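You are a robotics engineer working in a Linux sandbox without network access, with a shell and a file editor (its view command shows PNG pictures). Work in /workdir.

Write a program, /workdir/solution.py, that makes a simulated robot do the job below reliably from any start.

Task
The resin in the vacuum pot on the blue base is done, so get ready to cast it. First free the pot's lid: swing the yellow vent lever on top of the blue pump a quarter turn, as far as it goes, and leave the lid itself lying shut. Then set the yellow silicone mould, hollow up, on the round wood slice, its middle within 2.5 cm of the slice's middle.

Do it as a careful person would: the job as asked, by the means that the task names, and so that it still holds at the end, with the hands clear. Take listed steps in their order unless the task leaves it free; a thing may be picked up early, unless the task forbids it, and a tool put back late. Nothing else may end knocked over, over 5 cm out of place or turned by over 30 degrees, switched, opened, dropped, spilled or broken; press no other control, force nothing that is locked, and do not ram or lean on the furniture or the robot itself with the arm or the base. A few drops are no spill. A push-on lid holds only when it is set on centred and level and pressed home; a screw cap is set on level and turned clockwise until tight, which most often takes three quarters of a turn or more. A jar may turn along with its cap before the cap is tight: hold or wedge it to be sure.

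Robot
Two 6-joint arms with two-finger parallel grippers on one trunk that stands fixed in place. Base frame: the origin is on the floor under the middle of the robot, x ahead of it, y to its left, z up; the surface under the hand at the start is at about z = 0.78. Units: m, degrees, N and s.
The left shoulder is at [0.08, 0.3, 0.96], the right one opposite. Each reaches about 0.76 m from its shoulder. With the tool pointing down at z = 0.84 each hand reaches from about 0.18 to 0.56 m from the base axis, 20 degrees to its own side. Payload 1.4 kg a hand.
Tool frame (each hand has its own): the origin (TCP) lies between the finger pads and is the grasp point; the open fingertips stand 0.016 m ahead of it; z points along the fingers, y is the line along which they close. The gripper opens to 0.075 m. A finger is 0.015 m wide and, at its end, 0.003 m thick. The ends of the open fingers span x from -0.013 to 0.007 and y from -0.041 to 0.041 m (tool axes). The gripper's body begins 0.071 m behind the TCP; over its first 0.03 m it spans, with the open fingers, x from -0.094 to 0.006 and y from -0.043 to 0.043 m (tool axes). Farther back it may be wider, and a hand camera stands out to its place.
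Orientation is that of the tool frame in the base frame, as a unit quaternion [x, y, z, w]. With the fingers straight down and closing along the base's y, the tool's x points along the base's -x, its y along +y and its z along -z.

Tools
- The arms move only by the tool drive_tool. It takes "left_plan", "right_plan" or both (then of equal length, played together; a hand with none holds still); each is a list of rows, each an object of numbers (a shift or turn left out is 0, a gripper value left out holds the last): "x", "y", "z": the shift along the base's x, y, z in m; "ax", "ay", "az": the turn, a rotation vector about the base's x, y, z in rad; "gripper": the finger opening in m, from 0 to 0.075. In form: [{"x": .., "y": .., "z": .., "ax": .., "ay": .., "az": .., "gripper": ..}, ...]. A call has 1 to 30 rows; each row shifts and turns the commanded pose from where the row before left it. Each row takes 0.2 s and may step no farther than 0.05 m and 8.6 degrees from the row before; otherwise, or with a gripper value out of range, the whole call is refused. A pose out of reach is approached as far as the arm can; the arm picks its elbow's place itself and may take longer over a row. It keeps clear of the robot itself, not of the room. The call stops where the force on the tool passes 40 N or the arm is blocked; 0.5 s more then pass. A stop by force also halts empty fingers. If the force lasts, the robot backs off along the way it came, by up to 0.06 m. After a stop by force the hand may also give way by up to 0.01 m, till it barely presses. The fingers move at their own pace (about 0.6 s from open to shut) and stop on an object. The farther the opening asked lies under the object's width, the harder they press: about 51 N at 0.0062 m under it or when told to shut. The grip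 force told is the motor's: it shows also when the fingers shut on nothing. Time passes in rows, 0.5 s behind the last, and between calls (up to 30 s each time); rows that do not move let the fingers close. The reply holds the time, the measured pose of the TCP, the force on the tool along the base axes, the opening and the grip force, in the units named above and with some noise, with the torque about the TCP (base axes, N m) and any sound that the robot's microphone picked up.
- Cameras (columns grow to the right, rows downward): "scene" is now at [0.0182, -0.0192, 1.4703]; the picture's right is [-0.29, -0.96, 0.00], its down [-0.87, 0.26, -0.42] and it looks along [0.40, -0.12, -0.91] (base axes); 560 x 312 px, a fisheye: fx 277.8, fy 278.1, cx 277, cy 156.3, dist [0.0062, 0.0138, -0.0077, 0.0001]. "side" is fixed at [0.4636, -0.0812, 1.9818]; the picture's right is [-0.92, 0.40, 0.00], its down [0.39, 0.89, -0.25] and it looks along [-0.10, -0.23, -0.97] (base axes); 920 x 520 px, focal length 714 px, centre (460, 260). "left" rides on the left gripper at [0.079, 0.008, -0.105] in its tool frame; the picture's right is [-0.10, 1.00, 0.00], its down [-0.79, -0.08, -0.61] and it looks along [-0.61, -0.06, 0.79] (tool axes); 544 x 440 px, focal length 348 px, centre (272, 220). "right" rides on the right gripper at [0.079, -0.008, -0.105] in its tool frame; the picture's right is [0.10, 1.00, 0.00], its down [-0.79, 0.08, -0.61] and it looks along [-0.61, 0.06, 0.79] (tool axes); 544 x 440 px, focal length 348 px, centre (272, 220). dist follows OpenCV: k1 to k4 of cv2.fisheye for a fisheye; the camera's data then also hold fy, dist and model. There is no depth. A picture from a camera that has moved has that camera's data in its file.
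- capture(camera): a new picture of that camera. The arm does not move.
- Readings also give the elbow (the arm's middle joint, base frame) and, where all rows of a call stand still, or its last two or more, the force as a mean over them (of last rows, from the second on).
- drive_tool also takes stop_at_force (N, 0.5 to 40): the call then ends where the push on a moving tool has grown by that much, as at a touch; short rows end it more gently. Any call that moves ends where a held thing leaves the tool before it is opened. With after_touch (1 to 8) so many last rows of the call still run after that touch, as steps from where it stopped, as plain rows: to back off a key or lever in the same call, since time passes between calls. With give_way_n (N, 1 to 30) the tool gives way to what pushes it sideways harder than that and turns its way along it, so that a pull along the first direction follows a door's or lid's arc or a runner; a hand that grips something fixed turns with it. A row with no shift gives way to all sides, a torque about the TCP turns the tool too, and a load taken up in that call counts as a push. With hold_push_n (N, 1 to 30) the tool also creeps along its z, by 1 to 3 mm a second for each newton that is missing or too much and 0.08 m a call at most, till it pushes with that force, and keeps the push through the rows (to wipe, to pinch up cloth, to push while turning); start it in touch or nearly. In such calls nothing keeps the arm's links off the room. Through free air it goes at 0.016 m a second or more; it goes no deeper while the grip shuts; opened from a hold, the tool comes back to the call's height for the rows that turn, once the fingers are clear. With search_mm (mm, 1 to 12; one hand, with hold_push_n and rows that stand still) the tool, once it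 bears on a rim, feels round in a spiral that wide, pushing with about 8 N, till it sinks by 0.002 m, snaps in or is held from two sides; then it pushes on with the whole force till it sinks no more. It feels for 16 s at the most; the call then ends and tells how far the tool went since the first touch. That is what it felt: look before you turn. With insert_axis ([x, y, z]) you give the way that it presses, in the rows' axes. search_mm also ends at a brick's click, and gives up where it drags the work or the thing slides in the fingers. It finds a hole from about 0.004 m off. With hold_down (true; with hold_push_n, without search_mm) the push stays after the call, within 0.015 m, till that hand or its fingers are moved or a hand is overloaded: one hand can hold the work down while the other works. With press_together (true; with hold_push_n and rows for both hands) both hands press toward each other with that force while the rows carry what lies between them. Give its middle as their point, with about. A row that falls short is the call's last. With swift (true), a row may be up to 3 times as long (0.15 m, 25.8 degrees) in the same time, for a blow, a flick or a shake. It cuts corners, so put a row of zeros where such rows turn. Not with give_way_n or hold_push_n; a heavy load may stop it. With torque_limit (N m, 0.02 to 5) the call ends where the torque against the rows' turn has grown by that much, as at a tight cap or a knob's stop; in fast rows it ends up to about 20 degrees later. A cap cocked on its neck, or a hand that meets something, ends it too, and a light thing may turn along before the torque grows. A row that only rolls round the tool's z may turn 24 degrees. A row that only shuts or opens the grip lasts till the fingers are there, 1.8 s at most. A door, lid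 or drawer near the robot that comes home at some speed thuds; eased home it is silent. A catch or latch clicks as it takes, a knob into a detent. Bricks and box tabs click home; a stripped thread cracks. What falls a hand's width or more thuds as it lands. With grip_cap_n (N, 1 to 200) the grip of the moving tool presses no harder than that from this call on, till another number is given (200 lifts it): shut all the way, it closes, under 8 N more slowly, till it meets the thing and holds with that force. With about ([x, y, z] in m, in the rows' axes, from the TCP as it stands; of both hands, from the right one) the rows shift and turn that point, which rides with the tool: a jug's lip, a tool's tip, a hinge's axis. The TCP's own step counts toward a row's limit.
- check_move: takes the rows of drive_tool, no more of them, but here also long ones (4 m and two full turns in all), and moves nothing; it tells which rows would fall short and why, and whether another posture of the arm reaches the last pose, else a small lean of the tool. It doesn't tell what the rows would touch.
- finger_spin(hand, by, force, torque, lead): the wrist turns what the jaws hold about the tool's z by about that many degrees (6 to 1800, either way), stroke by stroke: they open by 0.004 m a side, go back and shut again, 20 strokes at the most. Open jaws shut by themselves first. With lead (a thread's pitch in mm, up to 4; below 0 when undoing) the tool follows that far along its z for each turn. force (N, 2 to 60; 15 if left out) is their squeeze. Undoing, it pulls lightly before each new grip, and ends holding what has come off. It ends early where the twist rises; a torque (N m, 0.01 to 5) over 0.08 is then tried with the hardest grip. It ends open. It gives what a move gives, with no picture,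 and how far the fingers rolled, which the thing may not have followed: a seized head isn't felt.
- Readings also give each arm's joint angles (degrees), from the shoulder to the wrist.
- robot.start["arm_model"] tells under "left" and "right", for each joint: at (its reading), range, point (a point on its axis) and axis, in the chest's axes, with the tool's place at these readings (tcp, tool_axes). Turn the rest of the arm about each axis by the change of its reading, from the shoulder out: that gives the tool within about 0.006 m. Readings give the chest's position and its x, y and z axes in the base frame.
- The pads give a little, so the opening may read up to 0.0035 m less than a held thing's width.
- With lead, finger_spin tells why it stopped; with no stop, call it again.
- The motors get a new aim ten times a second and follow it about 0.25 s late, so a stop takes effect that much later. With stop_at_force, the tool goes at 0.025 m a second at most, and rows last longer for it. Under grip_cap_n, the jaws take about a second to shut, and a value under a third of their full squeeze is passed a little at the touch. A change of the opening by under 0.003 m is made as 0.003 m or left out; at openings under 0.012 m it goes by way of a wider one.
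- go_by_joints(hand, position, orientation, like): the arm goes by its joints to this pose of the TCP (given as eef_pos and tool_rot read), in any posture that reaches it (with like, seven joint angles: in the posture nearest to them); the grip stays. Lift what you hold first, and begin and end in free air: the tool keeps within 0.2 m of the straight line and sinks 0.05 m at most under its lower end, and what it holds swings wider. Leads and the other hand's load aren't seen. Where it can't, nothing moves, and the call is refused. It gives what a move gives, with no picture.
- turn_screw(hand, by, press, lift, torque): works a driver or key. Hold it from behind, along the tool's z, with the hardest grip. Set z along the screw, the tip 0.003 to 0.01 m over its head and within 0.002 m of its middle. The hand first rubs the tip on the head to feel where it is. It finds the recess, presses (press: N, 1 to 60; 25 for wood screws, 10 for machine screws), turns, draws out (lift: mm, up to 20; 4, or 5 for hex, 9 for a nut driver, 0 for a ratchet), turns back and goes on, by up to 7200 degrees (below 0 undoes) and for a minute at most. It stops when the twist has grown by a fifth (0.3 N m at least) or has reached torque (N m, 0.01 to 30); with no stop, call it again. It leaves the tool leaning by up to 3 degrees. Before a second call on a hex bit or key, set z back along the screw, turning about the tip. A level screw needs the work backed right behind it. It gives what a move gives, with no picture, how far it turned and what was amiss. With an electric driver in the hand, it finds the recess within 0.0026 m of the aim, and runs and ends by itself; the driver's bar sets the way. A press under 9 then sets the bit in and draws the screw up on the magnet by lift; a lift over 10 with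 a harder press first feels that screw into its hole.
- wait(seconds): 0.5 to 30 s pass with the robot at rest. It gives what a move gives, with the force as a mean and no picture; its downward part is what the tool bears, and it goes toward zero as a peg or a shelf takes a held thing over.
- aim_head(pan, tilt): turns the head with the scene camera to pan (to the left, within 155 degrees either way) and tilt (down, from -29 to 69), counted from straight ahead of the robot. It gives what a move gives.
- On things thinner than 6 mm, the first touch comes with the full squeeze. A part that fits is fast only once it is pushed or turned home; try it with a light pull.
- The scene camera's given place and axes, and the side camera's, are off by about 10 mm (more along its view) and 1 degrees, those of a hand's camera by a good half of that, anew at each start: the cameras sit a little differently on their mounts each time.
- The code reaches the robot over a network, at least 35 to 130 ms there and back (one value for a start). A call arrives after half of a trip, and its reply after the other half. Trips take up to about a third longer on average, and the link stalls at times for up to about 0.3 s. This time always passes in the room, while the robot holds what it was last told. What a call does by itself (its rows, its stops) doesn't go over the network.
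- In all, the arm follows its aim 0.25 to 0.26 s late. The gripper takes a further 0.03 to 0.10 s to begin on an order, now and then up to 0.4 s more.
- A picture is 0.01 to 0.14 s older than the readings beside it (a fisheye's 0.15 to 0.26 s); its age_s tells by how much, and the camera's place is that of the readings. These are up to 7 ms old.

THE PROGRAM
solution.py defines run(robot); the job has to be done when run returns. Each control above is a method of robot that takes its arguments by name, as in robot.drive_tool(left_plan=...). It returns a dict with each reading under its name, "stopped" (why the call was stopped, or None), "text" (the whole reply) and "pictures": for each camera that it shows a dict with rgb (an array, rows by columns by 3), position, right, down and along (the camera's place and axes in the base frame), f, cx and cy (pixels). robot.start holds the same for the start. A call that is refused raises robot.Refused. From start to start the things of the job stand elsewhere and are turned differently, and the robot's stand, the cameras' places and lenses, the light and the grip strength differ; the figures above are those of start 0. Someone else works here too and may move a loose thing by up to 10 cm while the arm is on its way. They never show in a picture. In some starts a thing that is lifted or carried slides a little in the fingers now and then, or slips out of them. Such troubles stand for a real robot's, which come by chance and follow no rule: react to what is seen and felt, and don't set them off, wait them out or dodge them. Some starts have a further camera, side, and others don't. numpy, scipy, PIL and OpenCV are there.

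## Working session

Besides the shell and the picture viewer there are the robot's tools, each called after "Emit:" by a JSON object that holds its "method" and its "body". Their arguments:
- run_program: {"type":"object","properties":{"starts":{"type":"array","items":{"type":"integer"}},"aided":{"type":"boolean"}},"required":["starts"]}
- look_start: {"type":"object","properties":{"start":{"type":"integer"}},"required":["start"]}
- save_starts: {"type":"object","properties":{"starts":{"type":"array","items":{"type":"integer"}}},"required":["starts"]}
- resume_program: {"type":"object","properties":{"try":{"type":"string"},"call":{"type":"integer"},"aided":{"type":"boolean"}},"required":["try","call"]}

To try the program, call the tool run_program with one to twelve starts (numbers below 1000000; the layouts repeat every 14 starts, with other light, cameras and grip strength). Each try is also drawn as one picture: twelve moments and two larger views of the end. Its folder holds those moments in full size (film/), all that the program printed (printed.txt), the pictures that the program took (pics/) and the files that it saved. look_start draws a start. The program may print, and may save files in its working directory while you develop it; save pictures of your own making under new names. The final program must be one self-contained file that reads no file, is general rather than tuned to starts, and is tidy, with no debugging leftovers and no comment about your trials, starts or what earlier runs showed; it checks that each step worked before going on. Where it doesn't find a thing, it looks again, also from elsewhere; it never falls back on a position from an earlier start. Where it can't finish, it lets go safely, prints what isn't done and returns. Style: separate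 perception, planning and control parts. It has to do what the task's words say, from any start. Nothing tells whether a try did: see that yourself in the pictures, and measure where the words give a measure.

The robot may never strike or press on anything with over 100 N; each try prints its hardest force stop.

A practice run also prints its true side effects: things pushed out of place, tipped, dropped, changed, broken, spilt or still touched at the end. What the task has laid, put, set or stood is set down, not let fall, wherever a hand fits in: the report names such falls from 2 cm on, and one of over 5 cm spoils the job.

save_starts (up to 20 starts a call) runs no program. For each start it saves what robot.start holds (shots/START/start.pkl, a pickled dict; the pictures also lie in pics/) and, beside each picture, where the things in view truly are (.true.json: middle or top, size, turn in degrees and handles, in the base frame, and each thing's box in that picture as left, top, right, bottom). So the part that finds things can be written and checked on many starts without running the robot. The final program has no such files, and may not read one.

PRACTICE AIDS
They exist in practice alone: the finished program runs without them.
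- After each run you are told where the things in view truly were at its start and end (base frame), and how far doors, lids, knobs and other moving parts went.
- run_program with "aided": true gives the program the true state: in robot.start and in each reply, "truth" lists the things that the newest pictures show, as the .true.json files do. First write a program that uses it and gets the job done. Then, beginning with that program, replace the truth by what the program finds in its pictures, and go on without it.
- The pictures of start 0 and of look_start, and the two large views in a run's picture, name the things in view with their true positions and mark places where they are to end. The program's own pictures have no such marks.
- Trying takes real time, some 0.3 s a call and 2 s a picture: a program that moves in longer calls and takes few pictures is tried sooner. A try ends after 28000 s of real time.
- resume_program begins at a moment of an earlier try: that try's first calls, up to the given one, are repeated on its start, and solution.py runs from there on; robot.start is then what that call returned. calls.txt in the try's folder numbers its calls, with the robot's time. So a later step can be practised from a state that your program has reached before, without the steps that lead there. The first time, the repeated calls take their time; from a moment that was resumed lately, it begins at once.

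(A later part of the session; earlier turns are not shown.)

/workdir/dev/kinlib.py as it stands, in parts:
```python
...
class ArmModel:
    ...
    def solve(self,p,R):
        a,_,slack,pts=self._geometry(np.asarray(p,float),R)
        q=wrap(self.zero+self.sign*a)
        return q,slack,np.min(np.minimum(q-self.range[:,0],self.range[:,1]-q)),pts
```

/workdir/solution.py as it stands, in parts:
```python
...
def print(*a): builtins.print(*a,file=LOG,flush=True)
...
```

View /workdir/dev/m0.png

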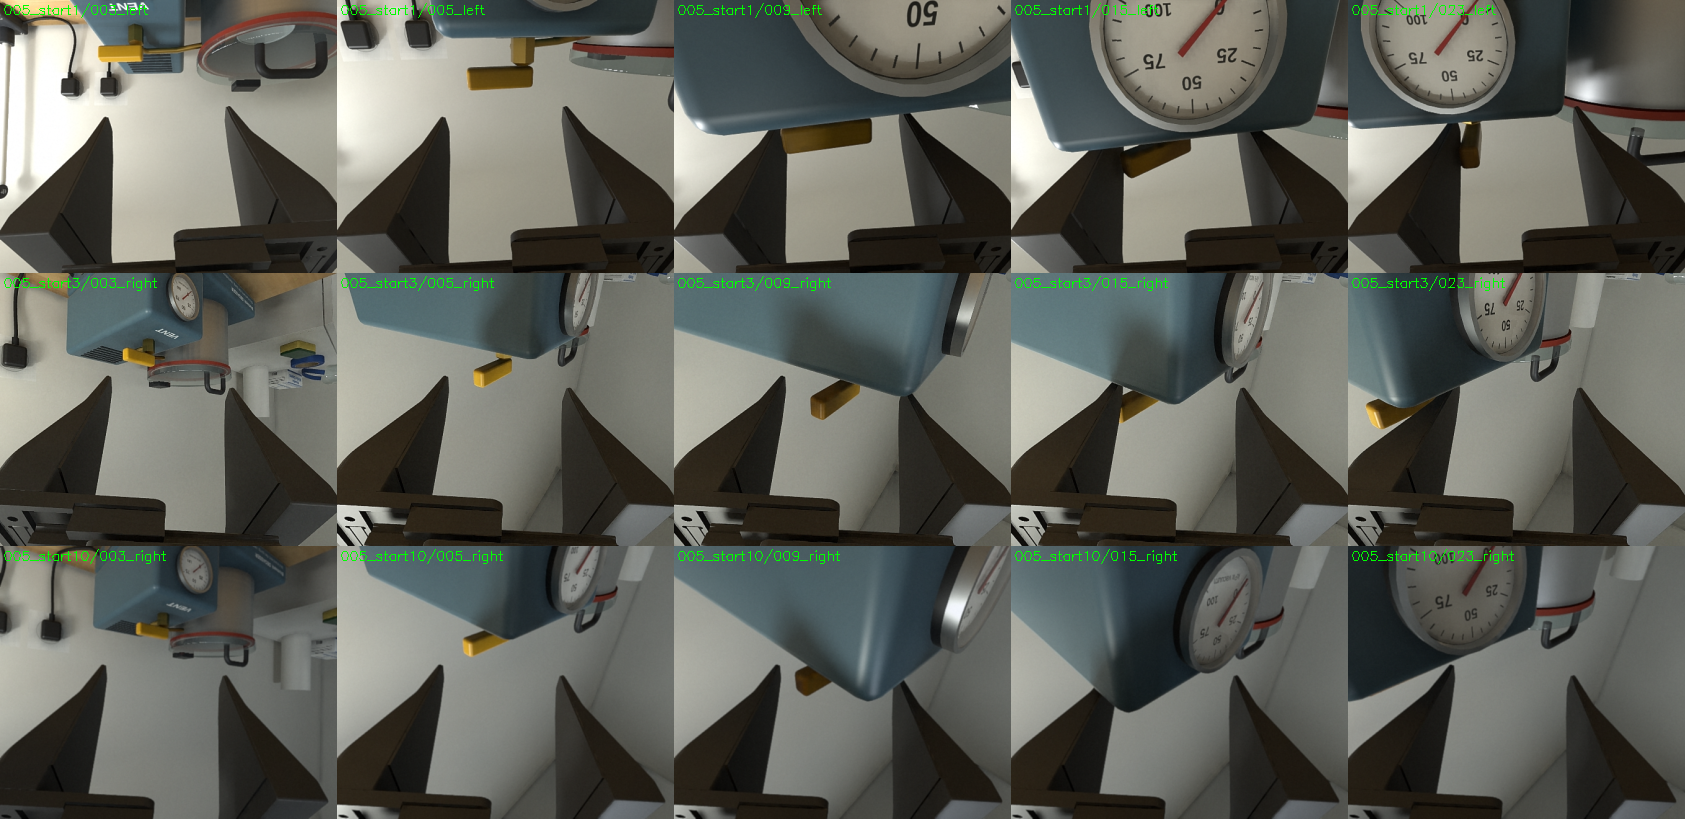

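```bash
cd /workdir/dev; ln -sfn ../runs runs; cat > ba0.py <<'E'
import numpy as np, json, cv2
from scipy.spatial.transform import Rotation as Rot
from scipy.optimize import least_squares
np.set_printoptions(precision=4,suppress=True,linewidth=150)
obs={'004':dict(lever=(223,188),vent=(266,122),hub=(279,42),valve=(253,165),fr=(183,88),fl=(357,112),br=(172,232),bl=(270,243)),
'006':dict(lever=(269,146),vent=(337,75),valve=(298,124),fl=(438,75),br=(155,182),bl=(256,205)),
'009':dict(lever=(269,151),vent=(344,115),valve=(284,129),br=(20,75),fr=(383,130)),
'011':dict(lever=(286,118),vent=(232,40),valve=(258,82),br=(258,213),fr=(183,118)),
'013':dict(hub=(390,97),fr=(280,237)),
'015':dict(lever=(235,218),vent=(255,171),hub=(266,104),sw=(276,16),valve=(259,193),fr=(180,150),fl=(357,162))}
Rp=Rot.from_euler('z',-45,degrees=True).as_matrix();O=np.array([0.546,-0.515,0])
def pts(m):
    xf,xb,w,zt,xv,zv,xh,zh=m
    return dict(lever=(0,-.017,.959),vent=(xv,0,zt),hub=(xh,0,zh),valve=(0,0,zv),fr=(xf,-w,zt),fl=(xf,w,zt),br=(xb,-w,zt),bl=(xb,w,zt),sw=(-.067,0,.838))
cams={k:json.load(open(f'runs/003_start9/pics/{k}_right.json')) for k in obs}
def f(x):
    P=pts(x[:8]);r=[]
    for i,k in enumerate(obs):
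        c=cams[k];d=x[8+6*i:14+6*i]
        R=Rot.from_rotvec(d[3:]).as_matrix()@np.array([c['right'],c['down'],c['along']]).T;t=c['position']+d[:3]
        for n,uv in obs[k].items():
            q=R.T@(O+Rp@P[n]-t);r+=list((c['f']*q[:2]/q[2]+[c['cx'],c['cy']]-uv)/2)
        r+=list(d[:3]/0.01)+list(d[3:]/0.06)
    return np.array(r)
r=least_squares(f,np.r_[-.06,.12,.047,.93,-.035,.94,-.066,.89,np.zeros(36)])
print(r.x[:8],r.cost);d=r.x[8:].reshape(-1,6);print(np.c_[d[:,:3]*1000,np.degrees(d[:,3:])])
E
python3 ba0.py; cd ..; python3 - <<'E'
import cv2,numpy as np
a=[]
for k,(x,y) in (('003_start9/pics/006_right',(275,140)),('003_start9/pics/011_right',(270,110)),('003_start9/pics/015_right',(245,205)),('005_start1/pics/005_left',(270,110))):
    im=cv2.imread(f'runs/{k}.png');a.append(cv2.resize(cv2.getRectSubPix(im,(130,110),(x,y)),None,fx=3,fy=3,interpolation=cv2.INTER_CUBIC))
cv2.imwrite('dev/m0.png',np.hstack(a))
E
```

```text
[-0.0608  0.1512  0.0514  0.9323 -0.0372  0.9398 -0.0736  0.9035] 114.61882237117916
[[-19.266    7.749    1.0851   2.3985  -3.6737  -0.4555]
 [-15.6236  -0.4322  -2.0256   2.9215  -3.2804  -0.0997]
 [-19.0949 -12.4341 -63.1386   5.4833 -16.5727   1.4341]
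 [ -9.1888   9.6248   2.3525  -0.6758  -1.3998   0.2393]
 [-14.152    9.2232   2.8308   0.4206  -1.694    2.4699]
 [ -5.2731   5.6103  30.956    5.7029   4.1247   0.4393]]
```

View /workdir/dev/m0.png

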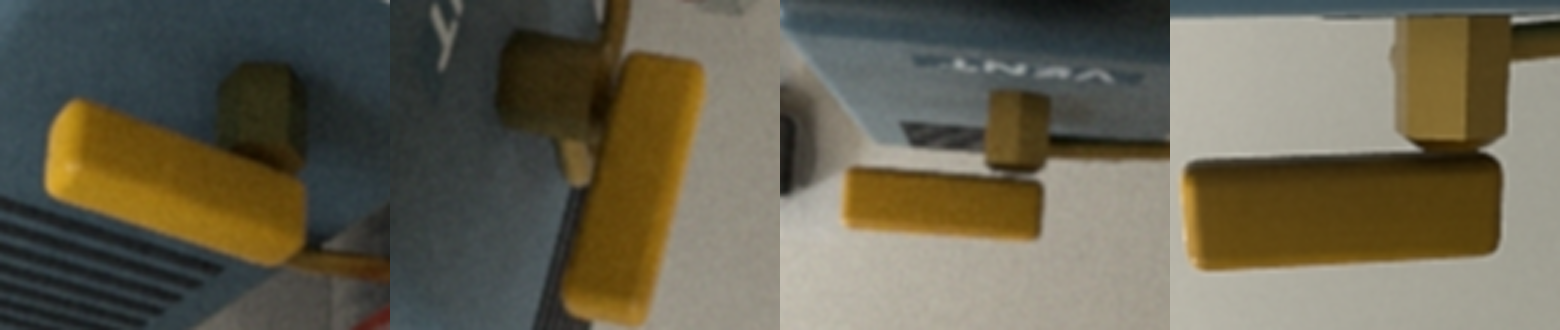

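```bash
cd /workdir/dev; sed -i 's/r=least_squares(f,np.r_\[-.06,.12,.047,.93,-.035,.94,-.066,.89,np.zeros(36)\])/r=least_squares(f,np.r_[-.06,.12,.047,.93,-.035,.94,-.066,.89,np.zeros(36)],loss="cauchy")/' ba0.py; cat >> ba0.py <<'E'
i=0
for k in obs:
    print(k,{n:tuple(np.round(r.fun[i+2*j:i+2*j+2]*2).astype(int).tolist()) for j,n in enumerate(obs[k])}); i+=2*len(obs[k])+6
E
python3 ba0.py; python3 - <<'E'
import cv2,numpy as np,json
a=[]
for k in ('009','015'):
    im=cv2.imread(f'runs/003_start9/pics/{k}_right.png')[:290];im=cv2.resize(im,None,fx=1.5,fy=1.5,interpolation=cv2.INTER_CUBIC)
    for x in range(0,544,50): cv2.putText(im,str(x),(int(x*1.5),430),0,.4,(0,255,0)); cv2.line(im,(int(x*1.5),415),(int(x*1.5),435),(0,255,0))
    a.append(im); print(open(f'runs/003_start9/pics/{k}_right.json').read())
cv2.imwrite('m0.png',np.hstack(a))
E
```

```text
[-0.0543  0.1462  0.0488  0.9305 -0.0335  0.9391 -0.0645  0.9014] 20.945249016659062
[[-2.4108  1.4031 -2.785   1.4302 -1.4483 -0.3172]
 [-2.7554 -0.0577 -6.0069  0.688  -1.4385  0.2975]
 [ 2.2572  6.4833 -0.0758 -2.6215 -0.5076 -0.1618]
 [-3.2481  5.7113  1.8921 -0.5527 -0.9202  0.6955]
 [-3.1499  6.1559  3.5446 -1.0583 -0.6324  0.8118]
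 [ 3.156   3.6956 25.3834  4.6391  3.8487 -0.377 ]]
004 {'lever': (2, -1), 'vent': (-1, -1), 'hub': (1, 0), 'valve': (0, 0), 'fr': (-1, -13), 'fl': (0, 1), 'br': (2, 1), 'bl': (-2, 0)}
006 {'lever': (1, 0), 'vent': (-1, 0), 'valve': (0, 0), 'fl': (0, 12), 'br': (0, 0), 'bl': (0, 1)}
009 {'lever': (1, 2), 'vent': (-1, 0), 'valve': (-1, -1), 'br': (0, 0), 'fr': (0, -59)}
011 {'lever': (0, 1), 'vent': (-2, -1), 'valve': (1, 1), 'br': (0, 0), 'fr': (0, 0)}
013 {'hub': (0, 0), 'fr': (0, 0)}
015 {'lever': (-1, 0), 'vent': (7, -3), 'hub': (2, 0), 'sw': (-1, -13), 'valve': (0, 0), 'fr': (0, 1), 'fl': (-13, 3)}
{"position": [0.3663, -0.6143, 1.0042], "right": [-0.4728, 0.8765, -0.0911], "down": [-0.0085, 0.0989, 0.995], "along": [0.8812, 0.4712, -0.0394], "f": 347.8, "cx": 272.0, "cy": 220.0, "age_s": 0.044}
{"position": [0.3613, -0.3432, 0.9728], "right": [0.6543, 0.7515, -0.0834], "down": [0.0934, 0.029, 0.9952], "along": [0.7504, -0.659, -0.0512], "f": 347.8, "cx": 272.0, "cy": 220.0, "age_s": 0.027}
```

View /workdir/dev/m0.png

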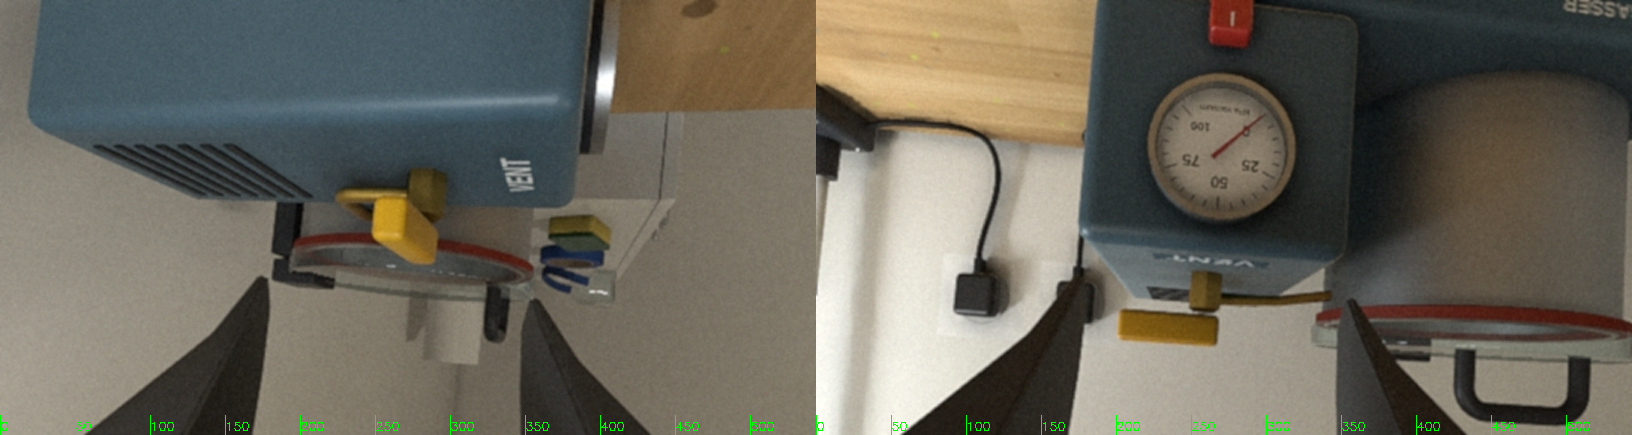

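```bash
cd /workdir/dev; python3 - <<'E'
import cv2,numpy as np,json,pickle
from scipy.spatial.transform import Rotation as Rot
np.set_printoptions(precision=4,suppress=True,linewidth=150)
print({(d['pictures']['left']['f'],d['pictures']['right']['f'],d['pictures']['left']['cx'],d['pictures']['scene']['f'],d['pictures']['scene']['cx']) for d in (pickle.load(open(f'shots/{s}/start.pkl','rb')) for s in range(6))})
for s in (0,1):
  d=pickle.load(open(f'shots/{s}/start.pkl','rb'))
  for h in ('left','right'):
    c=d['pictures'][h];R=Rot.from_quat(d[h+'_tool_rot']).as_matrix();p=np.array(d[h+'_eef_pos'])
    C=np.array([c['right'],c['down'],c['along']]).T
    print(h,R.T@(c['position']-p),(R.T@C).T.ravel())
    for P in ([.006,-.039,.016],[.006,.039,.016],[0,0,0]):
        q=C.T@(p+R@P-c['position']);print('  ',347.8*q[:2]/q[2]+[272,220],q[2],end='')
    print()
a=[]
for k in ('005_start3/pics/005_right','005_start1/pics/005_left'):
    im=cv2.imread(f'runs/{k}.png')[150:330,100:440];im=((im/255.)**.6*255).astype(np.uint8);a.append(cv2.resize(im,None,fx=2.4,fy=2.4,interpolation=cv2.INTER_CUBIC))
cv2.imwrite('m0.png',np.hstack(a))
E
```

```text
{(347.8, 347.8, 272.0, 277.8, 277.0)}
left [ 0.0788  0.007  -0.1056] [-0.0987  0.9952  0.001  -0.7872 -0.0775 -0.6119 -0.6088 -0.0611  0.7909]
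   [178.55   187.2134] 0.14332160700264984   [370.1811 170.9174] 0.13855460399080044   [274.3146 214.6796] 0.13193619999999998
right [ 0.0799 -0.0076 -0.1051] [ 0.0979  0.9951  0.0015 -0.7873  0.0784 -0.6117 -0.6088  0.0586  0.7911]
   [176.0647 174.1548] 0.13897461439512135   [367.1837 190.4248] 0.14354527900637687   [271.6434 218.0211] 0.13225473000000001
left [ 0.0787  0.0084 -0.1058] [-0.0968  0.9953  0.0003 -0.7879 -0.0764 -0.611  -0.608  -0.0594  0.7917]
   [174.8313 187.2895] 0.1434261161893205   [366.1365 171.2664] 0.13879500758946986   [270.2198 214.8246] 0.13209120999999996
right [ 0.0794 -0.0086 -0.1053] [ 0.0985  0.9951 -0.     -0.7872  0.078  -0.612  -0.6088  0.0602  0.7909]
   [178.0997 172.8323] 0.13880951794559257   [369.2882 189.1225] 0.14350825809745094   [273.9545 216.6623] 0.13215759
```

View /workdir/dev/m0.png

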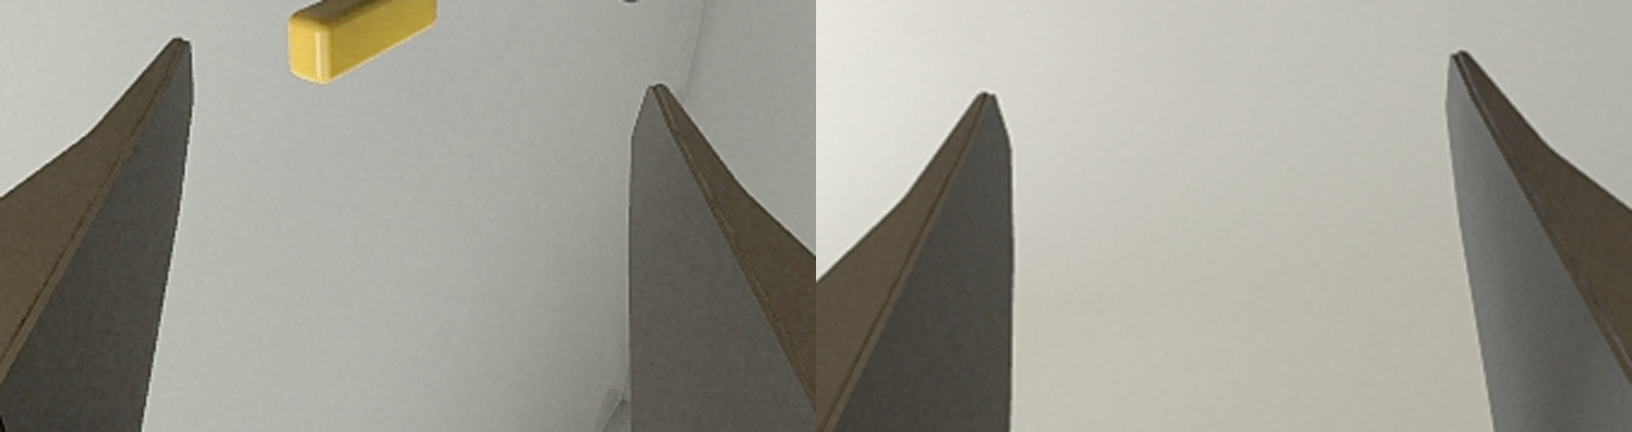

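```bash
cd /workdir/dev; python3 - <<'E'
import numpy as np
from scipy.optimize import least_squares
np.set_printoptions(precision=4,suppress=True,linewidth=150)
def mount(s):
    C=np.array([[-.098*s,.9952,0],[-.7874,-.0776*s,-.6116],[-.6086,-.06*s,.7912]]).T
    return C,np.array([.079,.008*s,-.1055])
D={-1:[[(176,38),(92,132),(0,196),(188,42),(193,100),(142,430)],[(661,86),(745,193),(815,260),(649,86),(632,140),(631,430)]],
 1:[[(983,93),(908,195),(816,282),(995,95),(1012,152),(1006,430)],[(1464,51),(1549,148),(1632,211),(1451,54),(1446,104),(1494,430)]]}
for s,(A,B) in D.items():
    uv=(np.array([A,B],float)-[816*(s==1),0]+.5)/2.4-.5+[100,150]
    C,t=mount(s)
    def f(d):
        r=[]
        for i,sg in enumerate((-1,1)):
            q=C.T@(np.array([.006,sg*.0388,.016])-t-d); r+=list(347.8*q[:2]/q[2]+[272,220]-(uv[i,0]+uv[i,3])/2)
        return r
    r=least_squares(f,np.zeros(3));print(r.x,r.fun)
    for i,sg in enumerate((-1,1)):
        for j in range(6):
            ray=C@np.r_[(uv[i,j]-[272,220])/347.8,1];o=t+r.x
            k=(.006-o[0])/ray[0] if j<4 else (sg*.0375-o[1])/ray[1]
            print(o+k*ray,end='')
        print()
E
```

```text
[-0.0038 -0.0003  0.0033] [-0.0956  1.1162  0.0989 -1.155 ]
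[ 0.006  -0.04    0.0173][ 0.006  -0.0452 -0.0097][ 0.006  -0.0519 -0.0241][ 0.006  -0.0379  0.0164][-0.0043 -0.0375  0.0152][-0.033  -0.0375 -0.029 ]
[0.006  0.0396 0.0153][ 0.006   0.0451 -0.0119][ 0.006   0.0501 -0.0248][0.006  0.0375 0.0149][-0.0049  0.0375  0.0148][-0.0354  0.0375 -0.0223]
[-0.0018  0.0007  0.0031] [-0.0307 -0.3619  0.0297  0.3499]
[ 0.006  -0.0399  0.0162][ 0.006  -0.0446 -0.0101][ 0.006  -0.0514 -0.0268][ 0.006  -0.0376  0.0152][-0.0053 -0.0375  0.0145][-0.032  -0.0375 -0.0234]
[0.006  0.0399 0.0166][ 0.006   0.0454 -0.0108][ 0.006   0.0513 -0.0246][0.006  0.0377 0.016 ][-0.0037  0.0375  0.0159][-0.0333  0.0375 -0.0276]
```

```bash
mkdir -p /workdir/src; cd /workdir/src; cat > 00_base.py <<'E'
"""Vent the vacuum pot, then set the silicone mould on the wood slice.

The file has four parts: shapes and geometry, perception (model fits in the head
and hand cameras), planning (reach and clearance), and control (the job itself).
Lengths are in metres and angles in degrees unless noted.
"""
import itertools
from dataclasses import dataclass, replace

import cv2
import numpy as np
from scipy.spatial.transform import Rotation

# ---------------------------------------------------------------------------
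# Shapes and geometry
# ---------------------------------------------------------------------------

UP = np.array([0.0, 0.0, 1.0])
TABLE_Z = 0.78


def unit(v):
    v = np.asarray(v, float)
    return v / np.linalg.norm(v, axis=-1, keepdims=True)


def wrap(angle, period=360.0):
    return (angle + period / 2) % period - period / 2


def heading(angle):
    """The level unit vector at this azimuth."""
    return np.array([np.cos(np.radians(angle)), np.sin(np.radians(angle)), 0.0])


def azimuth(v):
    return np.degrees(np.arctan2(v[1], v[0]))


def about_z(angle):
    return np.column_stack([heading(angle), heading(angle + 90), UP])


def turn(rotation_vector):
    """The matrix of a rotation vector given in degrees."""
    return cv2.Rodrigues(np.radians(np.asarray(rotation_vector, float)))[0]


def turn_between(start, end):
    """The rotation vector, in degrees, that takes one orientation to the other."""
    return Rotation.from_matrix(end @ start.T).as_rotvec(degrees=True)


def tool_axes(yaw, pitch):
    """The tool points along azimuth yaw, pitch below level; its jaws close level."""
    z = heading(yaw) * np.cos(np.radians(pitch)) - UP * np.sin(np.radians(pitch))
    y = heading(yaw + 90)
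    return np.column_stack([np.cross(y, z), y, z])


@dataclass(frozen=True)
class Pose:
    """A frame: its origin and its axes (as columns) in a parent frame."""
    p: np.ndarray
    R: np.ndarray

    def __call__(self, points):
        return np.asarray(points, float) @ self.R.T + self.p

    def __matmul__(self, other):
        return Pose(self(other.p), self.R @ other.R)

    def inverse(self):
        return Pose(-self.R.T @ self.p, self.R.T)

    def shifted(self, shift):
        return Pose(self.p + shift, self.R)

    @property
    def yaw(self):
        return azimuth(self.R[:, 0])


def level_pose(x, y, z, yaw):
    return Pose(np.array([x, y, z], float), about_z(yaw))


def rounded_box(low, high, radius, slabs=2):
    """Points whose convex hull is a box with rounded edges."""
    low, high = np.array(low) + radius, np.array(high) - radius
    corners = list(itertools.product(np.linspace(low[0], high[0], slabs), *zip(low[1:], high[1:])))
    ball = unit([d for d in itertools.product((-1, -0.45, 0, 0.45, 1), repeat=3) if max(map(abs, d)) == 1])
    return (np.array(corners)[:, None] + radius * ball).reshape(-1, 3)


def cylinder(x, y, radius, bottom, top, sides=48):
    """Points whose convex hull is an upright cylinder."""
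    ring = np.array([radius * heading(a) + [x, y, 0] for a in np.arange(sides) * 360 / sides])
    return np.vstack([ring + UP * bottom, ring + UP * top])

E
cat > 01_shapes.py <<'E'
# The pump's frame: origin on the table under the lever's pivot, x toward the pump's
# back, y toward the pot.  The shut lever points along -y and opens clockwise to -x.
BODY_BOX = ((-0.055, -0.0475, 0.03), (0.145, 0.0475, 0.15))
PLINTH_BOX = ((-0.07, -0.05, 0.0), (0.15, 0.26, 0.03))
POT_BOX = ((-0.045, 0.065, 0.03), (0.17, 0.255, 0.22))
LEVER_REACH, LEVER_TAIL, LEVER_HALF_WIDTH, LEVER_Z = 0.04, 0.006, 0.006, 0.179
LEVER_TRAVEL = 90.0
BODY = rounded_box(*BODY_BOX, 0.005, slabs=5)
PLINTH = rounded_box(*PLINTH_BOX, 0.004)
POT = cylinder(0.05, 0.16, 0.085, 0.03, 0.175)
GAUGE = cylinder(0.0, 0.114, 0.03, -0.066, -0.055)[:, [2, 0, 1]]
LEVER = rounded_box((-LEVER_TAIL, -LEVER_HALF_WIDTH, LEVER_Z - 0.007),
                    (LEVER_REACH, LEVER_HALF_WIDTH, LEVER_Z + 0.007), 0.002)

# The outline of the open +y finger as its hand's camera sees it, in the tool frame.
OPEN = 0.075
FINGER_OUTLINE = np.array([(0.006, 0.0512, -0.025), (0.006, 0.045, -0.0106), (0.006, 0.0399, 0.016),
                           (0.006, 0.0375, 0.016), (-0.0045, 0.0375, 0.0155), (-0.0334, 0.0375, -0.0256)])


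def lever_frame(angle):
    """The lever's frame in the pump's, opened by this angle."""
    return level_pose(0, 0, 0, -90 - angle)


E
cat > 10_vision.py <<'E'
# ---------------------------------------------------------------------------
# Perception
# ---------------------------------------------------------------------------

class Picture:
    """A picture with its camera: pose (x right, y down, z along) and lens."""

    def __init__(self, data):
        self.rgb = cv2.GaussianBlur(np.asarray(data["rgb"], np.float32), (0, 0), 0.7)
        axes = np.column_stack([data["right"], data["down"], data["along"]])
        self.pose = Pose(np.array(data["position"], float), Rotation.from_matrix(axes).as_matrix())
        self.focal = np.array([data["f"], data.get("fy", data["f"])], float)
        self.centre = np.array([data["cx"], data["cy"]], float) - 0.5
        self.dist = np.array(data["dist"], float) if data.get("model") == "fisheye" else None
        self.size = np.array(self.rgb.shape[1::-1])
        red, green, blue = np.log(np.moveaxis(self.rgb, 2, 0) + 10)
        self.light = (red + green + blue) / 3
        self.blue = blue - red
        self.yellow = 1.5 * green - 0.5 * red - blue

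    def _bend(self, angle):
        return angle * np.polyval(np.r_[self.dist[::-1], 1], angle ** 2)

    def project(self, points):
        """The pixels of points given in the camera's frame."""
        side, depth = points[..., :2], points[..., 2:]
        if self.dist is None:
            return side / np.maximum(depth, 1e-4) * self.focal + self.centre
        off_axis = np.linalg.norm(side, axis=-1, keepdims=True) + 1e-9
        bent = self._bend(np.minimum(np.arctan2(off_axis, depth), 1.5))
        return side / off_axis * bent * self.focal + self.centre

    def ray(self, pixel):
        """The direction, in the camera's frame, in which a pixel looks."""
        side = (np.asarray(pixel, float) - self.centre) / self.focal
        if self.dist is None:
            return unit(np.r_[side, 1])
        angles = np.linspace(0, 1.4, 141)
        bent = np.linalg.norm(side) + 1e-9
        angle = np.interp(bent, self._bend(angles), angles)
        return np.r_[side / bent * np.sin(angle), np.cos(angle)]

    def shows(self, pixels, margin=4):
        return np.all((pixels > margin) & (pixels < self.size - 1 - margin), axis=-1)

    def mask(self, *clouds):
        """The pixels covered by convex shapes given in the camera's frame."""
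        mask = np.zeros(self.light.shape, np.uint8)
        for cloud in clouds:
            cloud = cloud[cloud[:, 2] > 0.015]
            if len(cloud) > 2:
                hull = cv2.convexHull(np.round(self.project(cloud) * 8).astype(np.int32))
                cv2.fillConvexPoly(mask, hull, 1, shift=3)
        return mask > 0


def sample(image, pixels):
    pixels = np.asarray(pixels, np.float32)
    return cv2.remap(image, pixels[..., 0], pixels[..., 1], cv2.INTER_LINEAR, borderMode=cv2.BORDER_REPLICATE)


def trace(picture, corners, spacing):
    """Evenly spaced points along a polyline, with its left-hand normals in the picture."""
    pixels = picture.project(corners)
    steps = np.diff(pixels, axis=0)
    lengths = np.linalg.norm(steps, axis=1) + 1e-9
    ends = np.cumsum(lengths)
    along = np.arange(spacing / 2, ends[-1], spacing)
    index = np.searchsorted(ends, along)
    share = 1 - (ends[index] - along) / lengths[index]
    near, far = corners[index], corners[index + 1]
    share = share * near[:, 2] / (share * near[:, 2] + (1 - share) * far[:, 2])
    normals = steps[index][:, ::-1] * [1, -1] / lengths[index, None]
    return near + share[:, None] * (far - near), normals


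def silhouette(picture, placed, cloud, spacing):
    """Points on a convex shape's outline (in its own frame) and their outward normals."""
    points = placed(cloud)
    points = points[points[:, 2] > 0.015]
    if len(points) < 3:
        return np.zeros((0, 3)), np.zeros((0, 2))
    hull = cv2.convexHull(picture.project(points).astype(np.float32), returnPoints=False).ravel()
    points, normals = trace(picture, points[np.r_[hull, hull[0]]], spacing)
    seen = picture.shows(picture.project(points))
    return placed.inverse()(points[seen]), normals[seen]


def behind_box(points, eye, box):
    """Which points a box hides from the eye."""
    rays = points - eye + 1e-9
    low, high = (np.array(box[0]) + 0.001 - eye) / rays, (np.array(box[1]) - 0.001 - eye) / rays
    enter, leave = np.minimum(low, high).max(axis=1), np.maximum(low, high).min(axis=1)
    return (enter < leave) & (enter < 0.97) & (leave > 0)


def find_edges(picture, cue, least, pixels, normals, reach):
    """Search along each normal for the place where the cue drops by at least `least`.

    Returns the pixels found, set on the nearest colour edge, and which searches succeeded.
    """
    offsets = np.arange(-reach - 2, reach + 3)
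    profile = sample(cue, pixels[:, None] + offsets[:, None] * normals[:, None])
    drop = profile[:, :-4] - profile[:, 4:]
    best = np.argmax(np.minimum(drop, 3 * least + 0.3 * drop) * np.exp(-0.5 * (offsets[2:-2] / reach) ** 2), axis=1)
    rows = np.arange(len(pixels))
    found = pixels + offsets[2:-2][best, None] * normals
    near = np.arange(-3, 3.1, 0.5)
    colours = sample(picture.rgb, found[:, None] + near[:, None] * normals[:, None])
    change = np.linalg.norm(colours[:, 2:] - colours[:, :-2], axis=2) * np.exp(-0.5 * (near[1:-1] / 2.5) ** 2)
    weight = np.maximum(change - 0.6 * change.max(axis=1, keepdims=True), 0) + 1e-9
    found = found + (weight @ near[1:-1] / weight.sum(axis=1))[:, None] * normals
    return found, drop[rows, best] > least


@dataclass
class Contour:
    """One part's outline for a fit: `place` maps the parameters to its pose in the camera."""
    name: str
    place: object
    points: np.ndarray
    normals: np.ndarray
    cue: np.ndarray
    least: float

    def only(self, keep):
        return replace(self, points=self.points[keep], normals=self.normals[keep])


@dataclass
class Fit:
    """The fitted parameters, and for each part how many outline points matched, of how many."""
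    x: np.ndarray
    matched: dict
    tried: dict

    def share(self, name):
        return self.matched.get(name, 0) / max(self.tried.get(name, 0), 8)


def fit_contours(picture, contours, start, prior, spread, reaches, hidden=None):
    """Move a model's parameters until its contours lie on the picture's edges.

    `contours(x)` lists the model's contours; `prior` and `spread` say what x is expected
    to be; `hidden` masks pixels that something else covers.
    """
    x, spread = np.array(start, float), np.array(spread, float)
    matched, tried = {}, {}
    for reach in reaches:
        parts, matched, tried = [], {}, {}
        for contour in contours(x):
            if hidden is not None and len(contour.points):
                u, v = picture.project(contour.place(x)(contour.points)).round().astype(int).T
                contour = contour.only(~hidden[v, u])
            if len(contour.points):
                pixels = picture.project(contour.place(x)(contour.points))
                edges, good = find_edges(picture, contour.cue, contour.least, pixels, contour.normals, reach)
                parts.append((contour.only(good), edges[good]))
                tried[contour.name] = len(good)
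        if not parts:
            break

        def misses(x, parts=parts):
            return [np.sum((picture.project(c.place(x)(c.points)) - edges) * c.normals, axis=1) for c, edges in parts]

        error = np.concatenate(misses(x))
        slope = np.column_stack([(np.concatenate(misses(x + 0.01 * step)) - error) / 0.01 for step in np.diag(spread)])
        step, scale = np.zeros(len(x)), max(0.7, reach / 4)
        for _ in range(6):
            weight = 0.25 / scale ** 2 / (1 + ((error + slope @ step) / scale) ** 2)
            step = -np.linalg.solve(slope.T * weight @ slope + np.eye(len(x)),
                                    slope.T * weight @ error + (x - prior) / spread)
        x = x + step * spread
        matched = {c.name: int(np.sum(np.abs(miss) < 1.5)) for (c, _), miss in zip(parts, misses(x))}
    return Fit(x, matched, tried)


def blobs(mask, least_area):
    """The pixel lists of a mask's connected regions, largest first."""
    count, labels, stats, _ = cv2.connectedComponentsWithStats(mask.astype(np.uint8))
    order = [i for i in 1 + np.argsort(-stats[1:count, cv2.CC_STAT_AREA]) if stats[i, cv2.CC_STAT_AREA] >= least_area]
    return [np.argwhere(labels == i)[:, ::-1].astype(float) for i in order[:12]]


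E
cat > 11_fingers.py <<'E'
def locate_tool(picture, nominal):
    """The tool's true pose in its own camera, from the outlines of the open fingers."""
    def place(x):
        return Pose(nominal.p + x[:3], turn(x[3:]) @ nominal.R)

    def contours(x):
        found = []
        for name, corners in (("plus", FINGER_OUTLINE[::-1]), ("minus", FINGER_OUTLINE * [1, -1, 1])):
            points, normals = trace(picture, place(x)(corners), 2.5)
            found.append(Contour(name, place, place(x).inverse()(points), normals, -picture.light, 0.06))
        return found

    shifts = np.array(list(itertools.product(np.arange(-18, 19), np.arange(-18, 19), (-9, -6, -3, 0, 3, 6, 9)))) / 1000
    score = -40 * np.linalg.norm(shifts, axis=1) ** 2
    for contour in contours(np.zeros(6)):
        pixels = picture.project(nominal(contour.points[::2]) + shifts[:, None])
        normals = 2 * contour.normals[::2]
        drop = sample(contour.cue, pixels - normals) - sample(contour.cue, pixels + normals)
        score += np.clip(drop, -0.05, 0.2).mean(axis=1)
    fit = fit_contours(picture, contours, np.r_[shifts[np.argmax(score)], 0, 0, 0], np.zeros(6),
                       [0.006, 0.006, 0.006, 0.6, 0.6, 0.6], (4, 3, 3))
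    return place(fit.x), min(fit.share("plus"), fit.share("minus"))


def gripper_mask(picture, tool, gap=OPEN):
    """The pixels that the gripper covers in its own camera."""
    finger = np.vstack([FINGER_OUTLINE, (0.006, 0.07, -0.06), (-0.06, 0.0375, -0.06)]) - [0, (OPEN - gap) / 2, 0]
    palm = np.array(list(itertools.product((-0.094, 0.008), (-0.09, 0.09), (-0.08, -0.058))))
    mask = picture.mask(tool(finger), tool(finger * [1, -1, 1]), tool(palm))
    return cv2.dilate(mask.astype(np.uint8), np.ones((9, 9), np.uint8)) > 0


E
cd ../dev; cat > lib.py <<'E'
import glob,json,pickle,sys,time
for _f in sorted(glob.glob('/workdir/src/*.py')): exec(compile(open(_f).read(),_f,'exec'))
np.set_printoptions(precision=3,suppress=True,linewidth=170)
def load(path):
    d=json.load(open(path+'.json')); d['rgb']=cv2.imread(path+'.png')[:,:,::-1]; return Picture(d)
def nominal(side):
    s=1 if side=='left' else -1
    C=Rotation.from_matrix(np.array([[-.098*s,.9952,0],[-.7874,-.0776*s,-.6116],[-.6086,-.06*s,.7912]]).T).as_matrix()
    return Pose(np.array([.079,.008*s,-.1055]),C).inverse()
def canvas(pic,g=0.7): return np.ascontiguousarray(((pic.rgb/255)**g*255).astype(np.uint8)[:,:,::-1])
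def dots(im,uv,col=(0,255,0)):
    for u,v in np.round(uv).astype(int):
        if 0<=u<im.shape[1] and 0<=v<im.shape[0]: im[v,u]=col; im[min(v+1,im.shape[0]-1),u]=col
def montage(ims,cols,out='/workdir/dev/m0.png',sc=1):
    h=max(i.shape[0] for i in ims);w=max(i.shape[1] for i in ims);rows=-(-len(ims)//cols); M=np.zeros((rows*h,cols*w,3),np.uint8)
    for k,i in enumerate(ims): M[k//cols*h:k//cols*h+i.shape[0],k%cols*w:k%cols*w+i.shape[1]]=i
    cv2.imwrite(out,cv2.resize(M,None,fx=sc,fy=sc,interpolation=cv2.INTER_AREA))
E
cat > t_fing.py <<'E'
from lib import *
for run,side in (('003_start9','right'),('005_start1','left'),('005_start10','right')):
    for f in sorted(glob.glob(f'runs/{run}/pics/*_{side}.png')):
        pic=load(f[:-4]);N=nominal(side);t=time.time();T,q=locate_tool(pic,N)
        print(f[5:],(T([.006,0,.016])-N([.006,0,.016]))*1000,turn_between(N.R,T.R),round(q,2),round(time.time()-t,2))
res=[]
for s in range(20):
    for side in ('left','right'):
        pic=load(f'shots/{s}/pics/000_{side}');N=nominal(side);T,q=locate_tool(pic,N);res.append(np.r_[(T([.006,0,.016])-N([.006,0,.016]))*1000,turn_between(N.R,T.R),q])
res=np.array(res);print(np.sort(res[:,6]).round(2));g=res[res[:,6]>.6];print(g.mean(0),g.std(0),np.abs(g).max(0))
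E
python3 t_fing.py
```

```text
003_start9/pics/000_right.png [-2.874  3.326  8.994] [0.411 0.011 0.154] 0.69 0.1
003_start9/pics/004_right.png [-2.876  3.615  8.939] [ 0.3   -0.101  0.064] 0.89 0.07
003_start9/pics/006_right.png [-2.982  3.507  9.002] [ 0.46   0.077 -0.08 ] 0.8 0.07
003_start9/pics/009_right.png [-2.803  3.626  8.765] [ 0.411 -0.129  0.148] 0.98 0.07
003_start9/pics/011_right.png [-2.756  3.747  8.616] [ 0.347 -0.057  0.188] 0.96 0.1
003_start9/pics/013_right.png [-2.92   3.764  8.783] [ 0.293 -0.027  0.028] 0.91 0.12
003_start9/pics/015_right.png [-2.747  3.583  8.941] [ 0.481 -0.234  0.215] 0.82 0.06
003_start9/pics/019_right.png [-2.751  3.53   8.878] [ 0.406 -0.118  0.166] 0.93 0.06
005_start1/pics/000_left.png [-0.805 -0.22  -2.706] [ 0.852  0.06  -0.271] 0.68 0.06
005_start1/pics/003_left.png [-0.865 -0.399 -2.594] [ 0.916 -0.123 -0.368] 0.93 0.06
005_start1/pics/005_left.png [-0.863 -0.417 -2.565] [ 0.914 -0.113 -0.359] 0.93 0.06
005_start1/pics/009_left.png [-0.669 -0.362 -2.019] [ 0.54  -0.101 -0.176] 0.69 0.06
005_start1/pics/015_left.png [-0.674 -0.002 -1.485] [-0.114 -0.038 -0.218] 0.44 0.06
005_start1/pics/023_left.png [-0.856 -0.339 -2.77 ] [ 0.92  -0.262 -0.343] 0.81 0.06
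005_start1/pics/026_left.png [-0.868 -0.418 -2.568] [ 0.919 -0.117 -0.365] 0.93 0.06
005_start10/pics/000_right.png [-2.912  7.803 -2.264] [0.741 0.07  0.424] 0.97 0.06
005_start10/pics/003_right.png [-2.913  7.804 -2.176] [ 0.724 -0.064  0.438] 0.97 0.06
005_start10/pics/005_right.png [-2.94   7.736 -2.025] [ 0.737 -0.094  0.425] 0.95 0.06
005_start10/pics/009_right.png [-3.11   7.71  -1.863] [0.677 0.068 0.239] 0.83 0.06
005_start10/pics/015_right.png [-2.665  7.736 -1.946] [ 0.684 -0.391  0.717] 0.57 0.06
005_start10/pics/023_right.png [-2.944  7.742 -2.023] [ 0.744 -0.092  0.415] 0.94 0.06
005_start10/pics/026_right.png [-2.938  7.729 -2.007] [ 0.747 -0.094  0.427] 0.94 0.06
[0.05 0.15 0.39 0.4  0.68 0.69 0.74 0.78 0.84 0.85 0.85 0.86 0.86 0.86 0.87 0.88 0.88 0.88 0.91 0.93 0.93 0.93 0.94 0.94 0.94 0.94 0.95 0.95 0.96 0.96 0.96 0.97 0.97
 0.97 0.97 0.97 0.98 0.98 0.98 0.99]
[ 0.457  0.109  0.892  0.693 -0.007  0.035  0.903] [3.5   3.911 5.817 0.194 0.162 0.32  0.078] [ 8.733  7.803 13.665  1.084  0.486  0.648  0.989]
```

```bash
cd /workdir/src; sed -i 's/np.arange(-18, 19), (-9, -6, -3, 0, 3, 6, 9)/np.arange(-18, 19), np.arange(-20, 21, 4)/' 11_fingers.py; cat > 12_pump.py <<'E'
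def pump_contours(picture, place, angle, spacing):
    """The outlines of the pump's body, gauge and lever that the camera can see.

    `place(x)` is the pump's pose in the camera and `angle(x)` the lever's opening.
    """
    def place_lever(x):
        return place(x) @ lever_frame(angle(x))

    def contours(x):
        eye = place(x).inverse().p
        body = Contour("body", place, *silhouette(picture, place(x), BODY, spacing), picture.blue, 0.12)
        body = body.only((body.points[:, 2] > BODY_BOX[0][2] + 0.012) & ~behind_box(body.points, eye, POT_BOX))
        gauge = Contour("gauge", place, *silhouette(picture, place(x), GAUGE, spacing), -picture.blue, 0.12)
        face = eye + (gauge.points - eye) * ((BODY_BOX[0][0] - eye[0]) / (gauge.points[:, :1] - eye[0]))
        gauge = gauge.only((eye[0] < -0.07) & (np.abs(face[:, 1]) < 0.044) & (face[:, 2] < 0.148))
        lever = Contour("lever", place_lever, *silhouette(picture, place_lever(x), LEVER, spacing / 2),
                        picture.yellow + 0.5 * picture.light * (eye[2] > LEVER_Z + 0.03), 0.2)
        lever = lever.only(~behind_box(lever_frame(angle(x))(lever.points), eye, BODY_BOX))
        return [body, gauge, lever]
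    return contours


def lever_blobs(picture, least_area):
    """The middles of strongly yellow patches."""
    grey = np.median(picture.yellow)
    found = []
    for level in (0.7, 1.0):
        found += [pixels.mean(axis=0) for pixels in blobs(picture.yellow > min(grey, 0.15) + level, least_area)]
    return found


def fit_pump_close(picture, tool, guess, angle, angle_spread, slack):
    """Fit the pump and its lever in a hand camera.

    `guess` is the pump's expected pose in the camera, good to about `slack` near the
    fingers.  Returns the pose, the lever's angle and the fit.
    """
    def place(x):
        spin = turn(x[3:6])
        return Pose(tool.p + spin @ (guess.p - tool.p) + x[:3], spin @ guess.R)

    contours = pump_contours(picture, place, lambda x: x[6], 6)
    hidden = gripper_mask(picture, tool)
    prior = np.r_[np.zeros(6), angle]
    spread = [slack] * 3 + [slack * 200] * 3 + [angle_spread]
    starts = [prior]
    middle = (guess @ lever_frame(angle))(LEVER.mean(axis=0))
    for pixel in lever_blobs(picture, 60):
        shift = picture.ray(pixel) * np.linalg.norm(middle) - middle
        if np.linalg.norm(shift) < 4 * slack and all(np.linalg.norm(shift - s[:3]) > 0.004 for s in starts):
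            starts.append(np.r_[shift, 0, 0, 0, angle])
    fits = [fit_contours(picture, contours, s, prior, spread, (24, 16, 12, 8, 5, 4, 3), hidden) for s in starts]
    best = max(fits, key=lambda fit: sum(fit.matched.values()))
    return place(best.x), best.x[6], best


E
cd ../dev; cat > t_pump.py <<'E'
from lib import *
import lib
SETS=[('003_start9','right',(0.546,-0.515,-45),{'004':0,'006':0,'009':0,'011':0,'013':0,'015':0}),
('005_start1','left',(0.528,0.7,90),{'003':0,'005':0,'009':0,'023':90,'026':90}),
('005_start3','right',(0.75,0.022,0),{'003':0,'005':0,'009':0,'026':0}),
('005_start10','right',(0.75,0.072,0),{'003':0,'005':0,'009':0}),
('004_start0','right',(0.581,-0.55,-45),{'003':0,'005':0,'009':0})]
def items():
  for run,side,(x,y,h),ks in SETS:
    N=nominal(side);pics={k:load(f'runs/{run}/pics/{k}_{side}') for k in ks}
    T=max((locate_tool(p,N) for p in pics.values()),key=lambda r:r[1])[0]
    for k,ang in ks.items():
        pic=pics[k];read=pic.pose@N;truth=level_pose(x,y,.78,h)
        yield run,k,pic,T,read,truth,ang
if __name__=='__main__':
  ims=[]
  for run,k,pic,T,read,truth,ang in items():
        guess=T@read.inverse()@truth
        t=time.time();P,a,fit=fit_pump_close(pic,T,guess,ang,3,0.015)
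        tool=truth@P.inverse()@T
        print(run,k,(truth.R.T@(tool.p-read.p)*1000).round(1),(truth.R.T@turn_between(read.R,tool.R)).round(1),round(a,1),{n:(fit.matched.get(n),fit.tried[n]) for n in fit.tried},round(time.time()-t,2))
        im=canvas(pic)
        for c in pump_contours(pic,lambda x:P,lambda x:a,5)(0): dots(im,pic.project(c.place(0)(c.points)))
        for cl in (PLINTH,POT): dots(im,pic.project(P(silhouette(pic,P,cl,6)[0])),(0,0,255))
        ims.append(im[:290])
  montage([ims[i] for i in (0,1,2,3,5,7,11,12,15)],3)
E
python3 t_pump.py
```

```text
003_start9 004 [ 20.4   4.1 -12. ] [ 1.4  0.6 -0.2] 0.5 {'body': (63, 87), 'gauge': (3, 38), 'lever': (54, 64)} 0.05
003_start9 006 [13.7  4.  -6.1] [-0.1  0.8  2.4] -2.3 {'body': (59, 83), 'gauge': (3, 18), 'lever': (75, 78)} 0.03
003_start9 009 [ 6.5 16.5 -0.5] [-1.1 -0.2  1. ] 1.6 {'body': (82, 97), 'lever': (39, 50)} 0.04
003_start9 011 [ 9.6  0.3 -1.9] [ 0.8 -3.8  4. ] -0.4 {'body': (21, 49), 'gauge': (8, 28), 'lever': (75, 77)} 0.03
003_start9 013 [ 9.  -3.4  7.4] [ 0.1 -1.7  5. ] -2.9 {'body': (56, 95), 'gauge': (29, 47), 'lever': (28, 43)} 0.06
003_start9 015 [12.   7.5 -3.6] [ 1.4 -2.4 -4. ] 0.9 {'body': (30, 84), 'gauge': (12, 59), 'lever': (55, 55)} 0.05
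005_start1 003 [18.8  1.8  9.4] [-5.1  2.2 -3.2] 1.6 {'body': (32, 54), 'lever': (60, 61)} 0.05
005_start1 005 [18.9  8.2 25.8] [-5.8 -0.9 -6.3] 2.0 {'body': (49, 72), 'gauge': (0, 30), 'lever': (84, 91)} 0.06
005_start1 009 [19.8 10.3  8.5] [-3.2 -0.9  0.3] -0.3 {'body': (57, 92), 'gauge': (24, 43), 'lever': (56, 56)} 0.1
005_start1 023 [5.7 3.8 2.6] [0.1 7.  2.1] 88.4 {'body': (11, 82), 'gauge': (69, 81), 'lever': (18, 36)} 0.03
005_start1 026 [ 4.8  7.3 -0.1] [-2.5  7.3 -0.4] 89.9 {'body': (32, 75), 'gauge': (13, 52), 'lever': (25, 38)} 0.05
005_start3 003 [ 19.4   8.5 -11.8] [0.9 5.4 2.2] -0.2 {'body': (59, 72), 'gauge': (12, 26), 'lever': (47, 47)} 0.05
005_start3 005 [  6.6  -6.2 -14.6] [2.5 4.  6.6] -5.2 {'body': (65, 91), 'gauge': (11, 20), 'lever': (56, 59)} 0.05
005_start3 009 [  1.7  -9.2 -11.4] [3.2 4.  4.4] -3.9 {'body': (68, 97), 'lever': (63, 63)} 0.04
005_start3 026 [15.4  1.4 -8.4] [3.2 3.1 5.6] 1.0 {'body': (52, 69), 'gauge': (16, 27), 'lever': (16, 26)} 0.07
005_start10 003 [20.   9.2 -1.2] [0.5 2.5 0.6] -3.1 {'body': (53, 68), 'gauge': (8, 31), 'lever': (44, 46)} 0.03
005_start10 005 [3.3 3.2 5. ] [1.9 3.2 2.9] -2.4 {'body': (29, 87), 'gauge': (17, 20), 'lever': (46, 55)} 0.06
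005_start10 009 [-2.6 -2.8 -1.2] [ 6.9 -0.3  3. ] -3.5 {'body': (54, 113), 'gauge': (8, 33), 'lever': (38, 38)} 0.05
004_start0 003 [12.4 17.9 -7.8] [0.8 3.4 0.1] -0.1 {'body': (53, 72), 'gauge': (3, 8), 'lever': (44, 47)} 0.08
004_start0 005 [5.3 2.9 0.1] [0.9 3.4 2.2] 1.6 {'body': (48, 101), 'gauge': (13, 22), 'lever': (30, 44)} 0.03
004_start0 009 [ 4.1  8.3 -0.7] [ 0.2  1.8 -1.9] 2.5 {'body': (30, 91), 'lever': (63, 68)} 0.05
```

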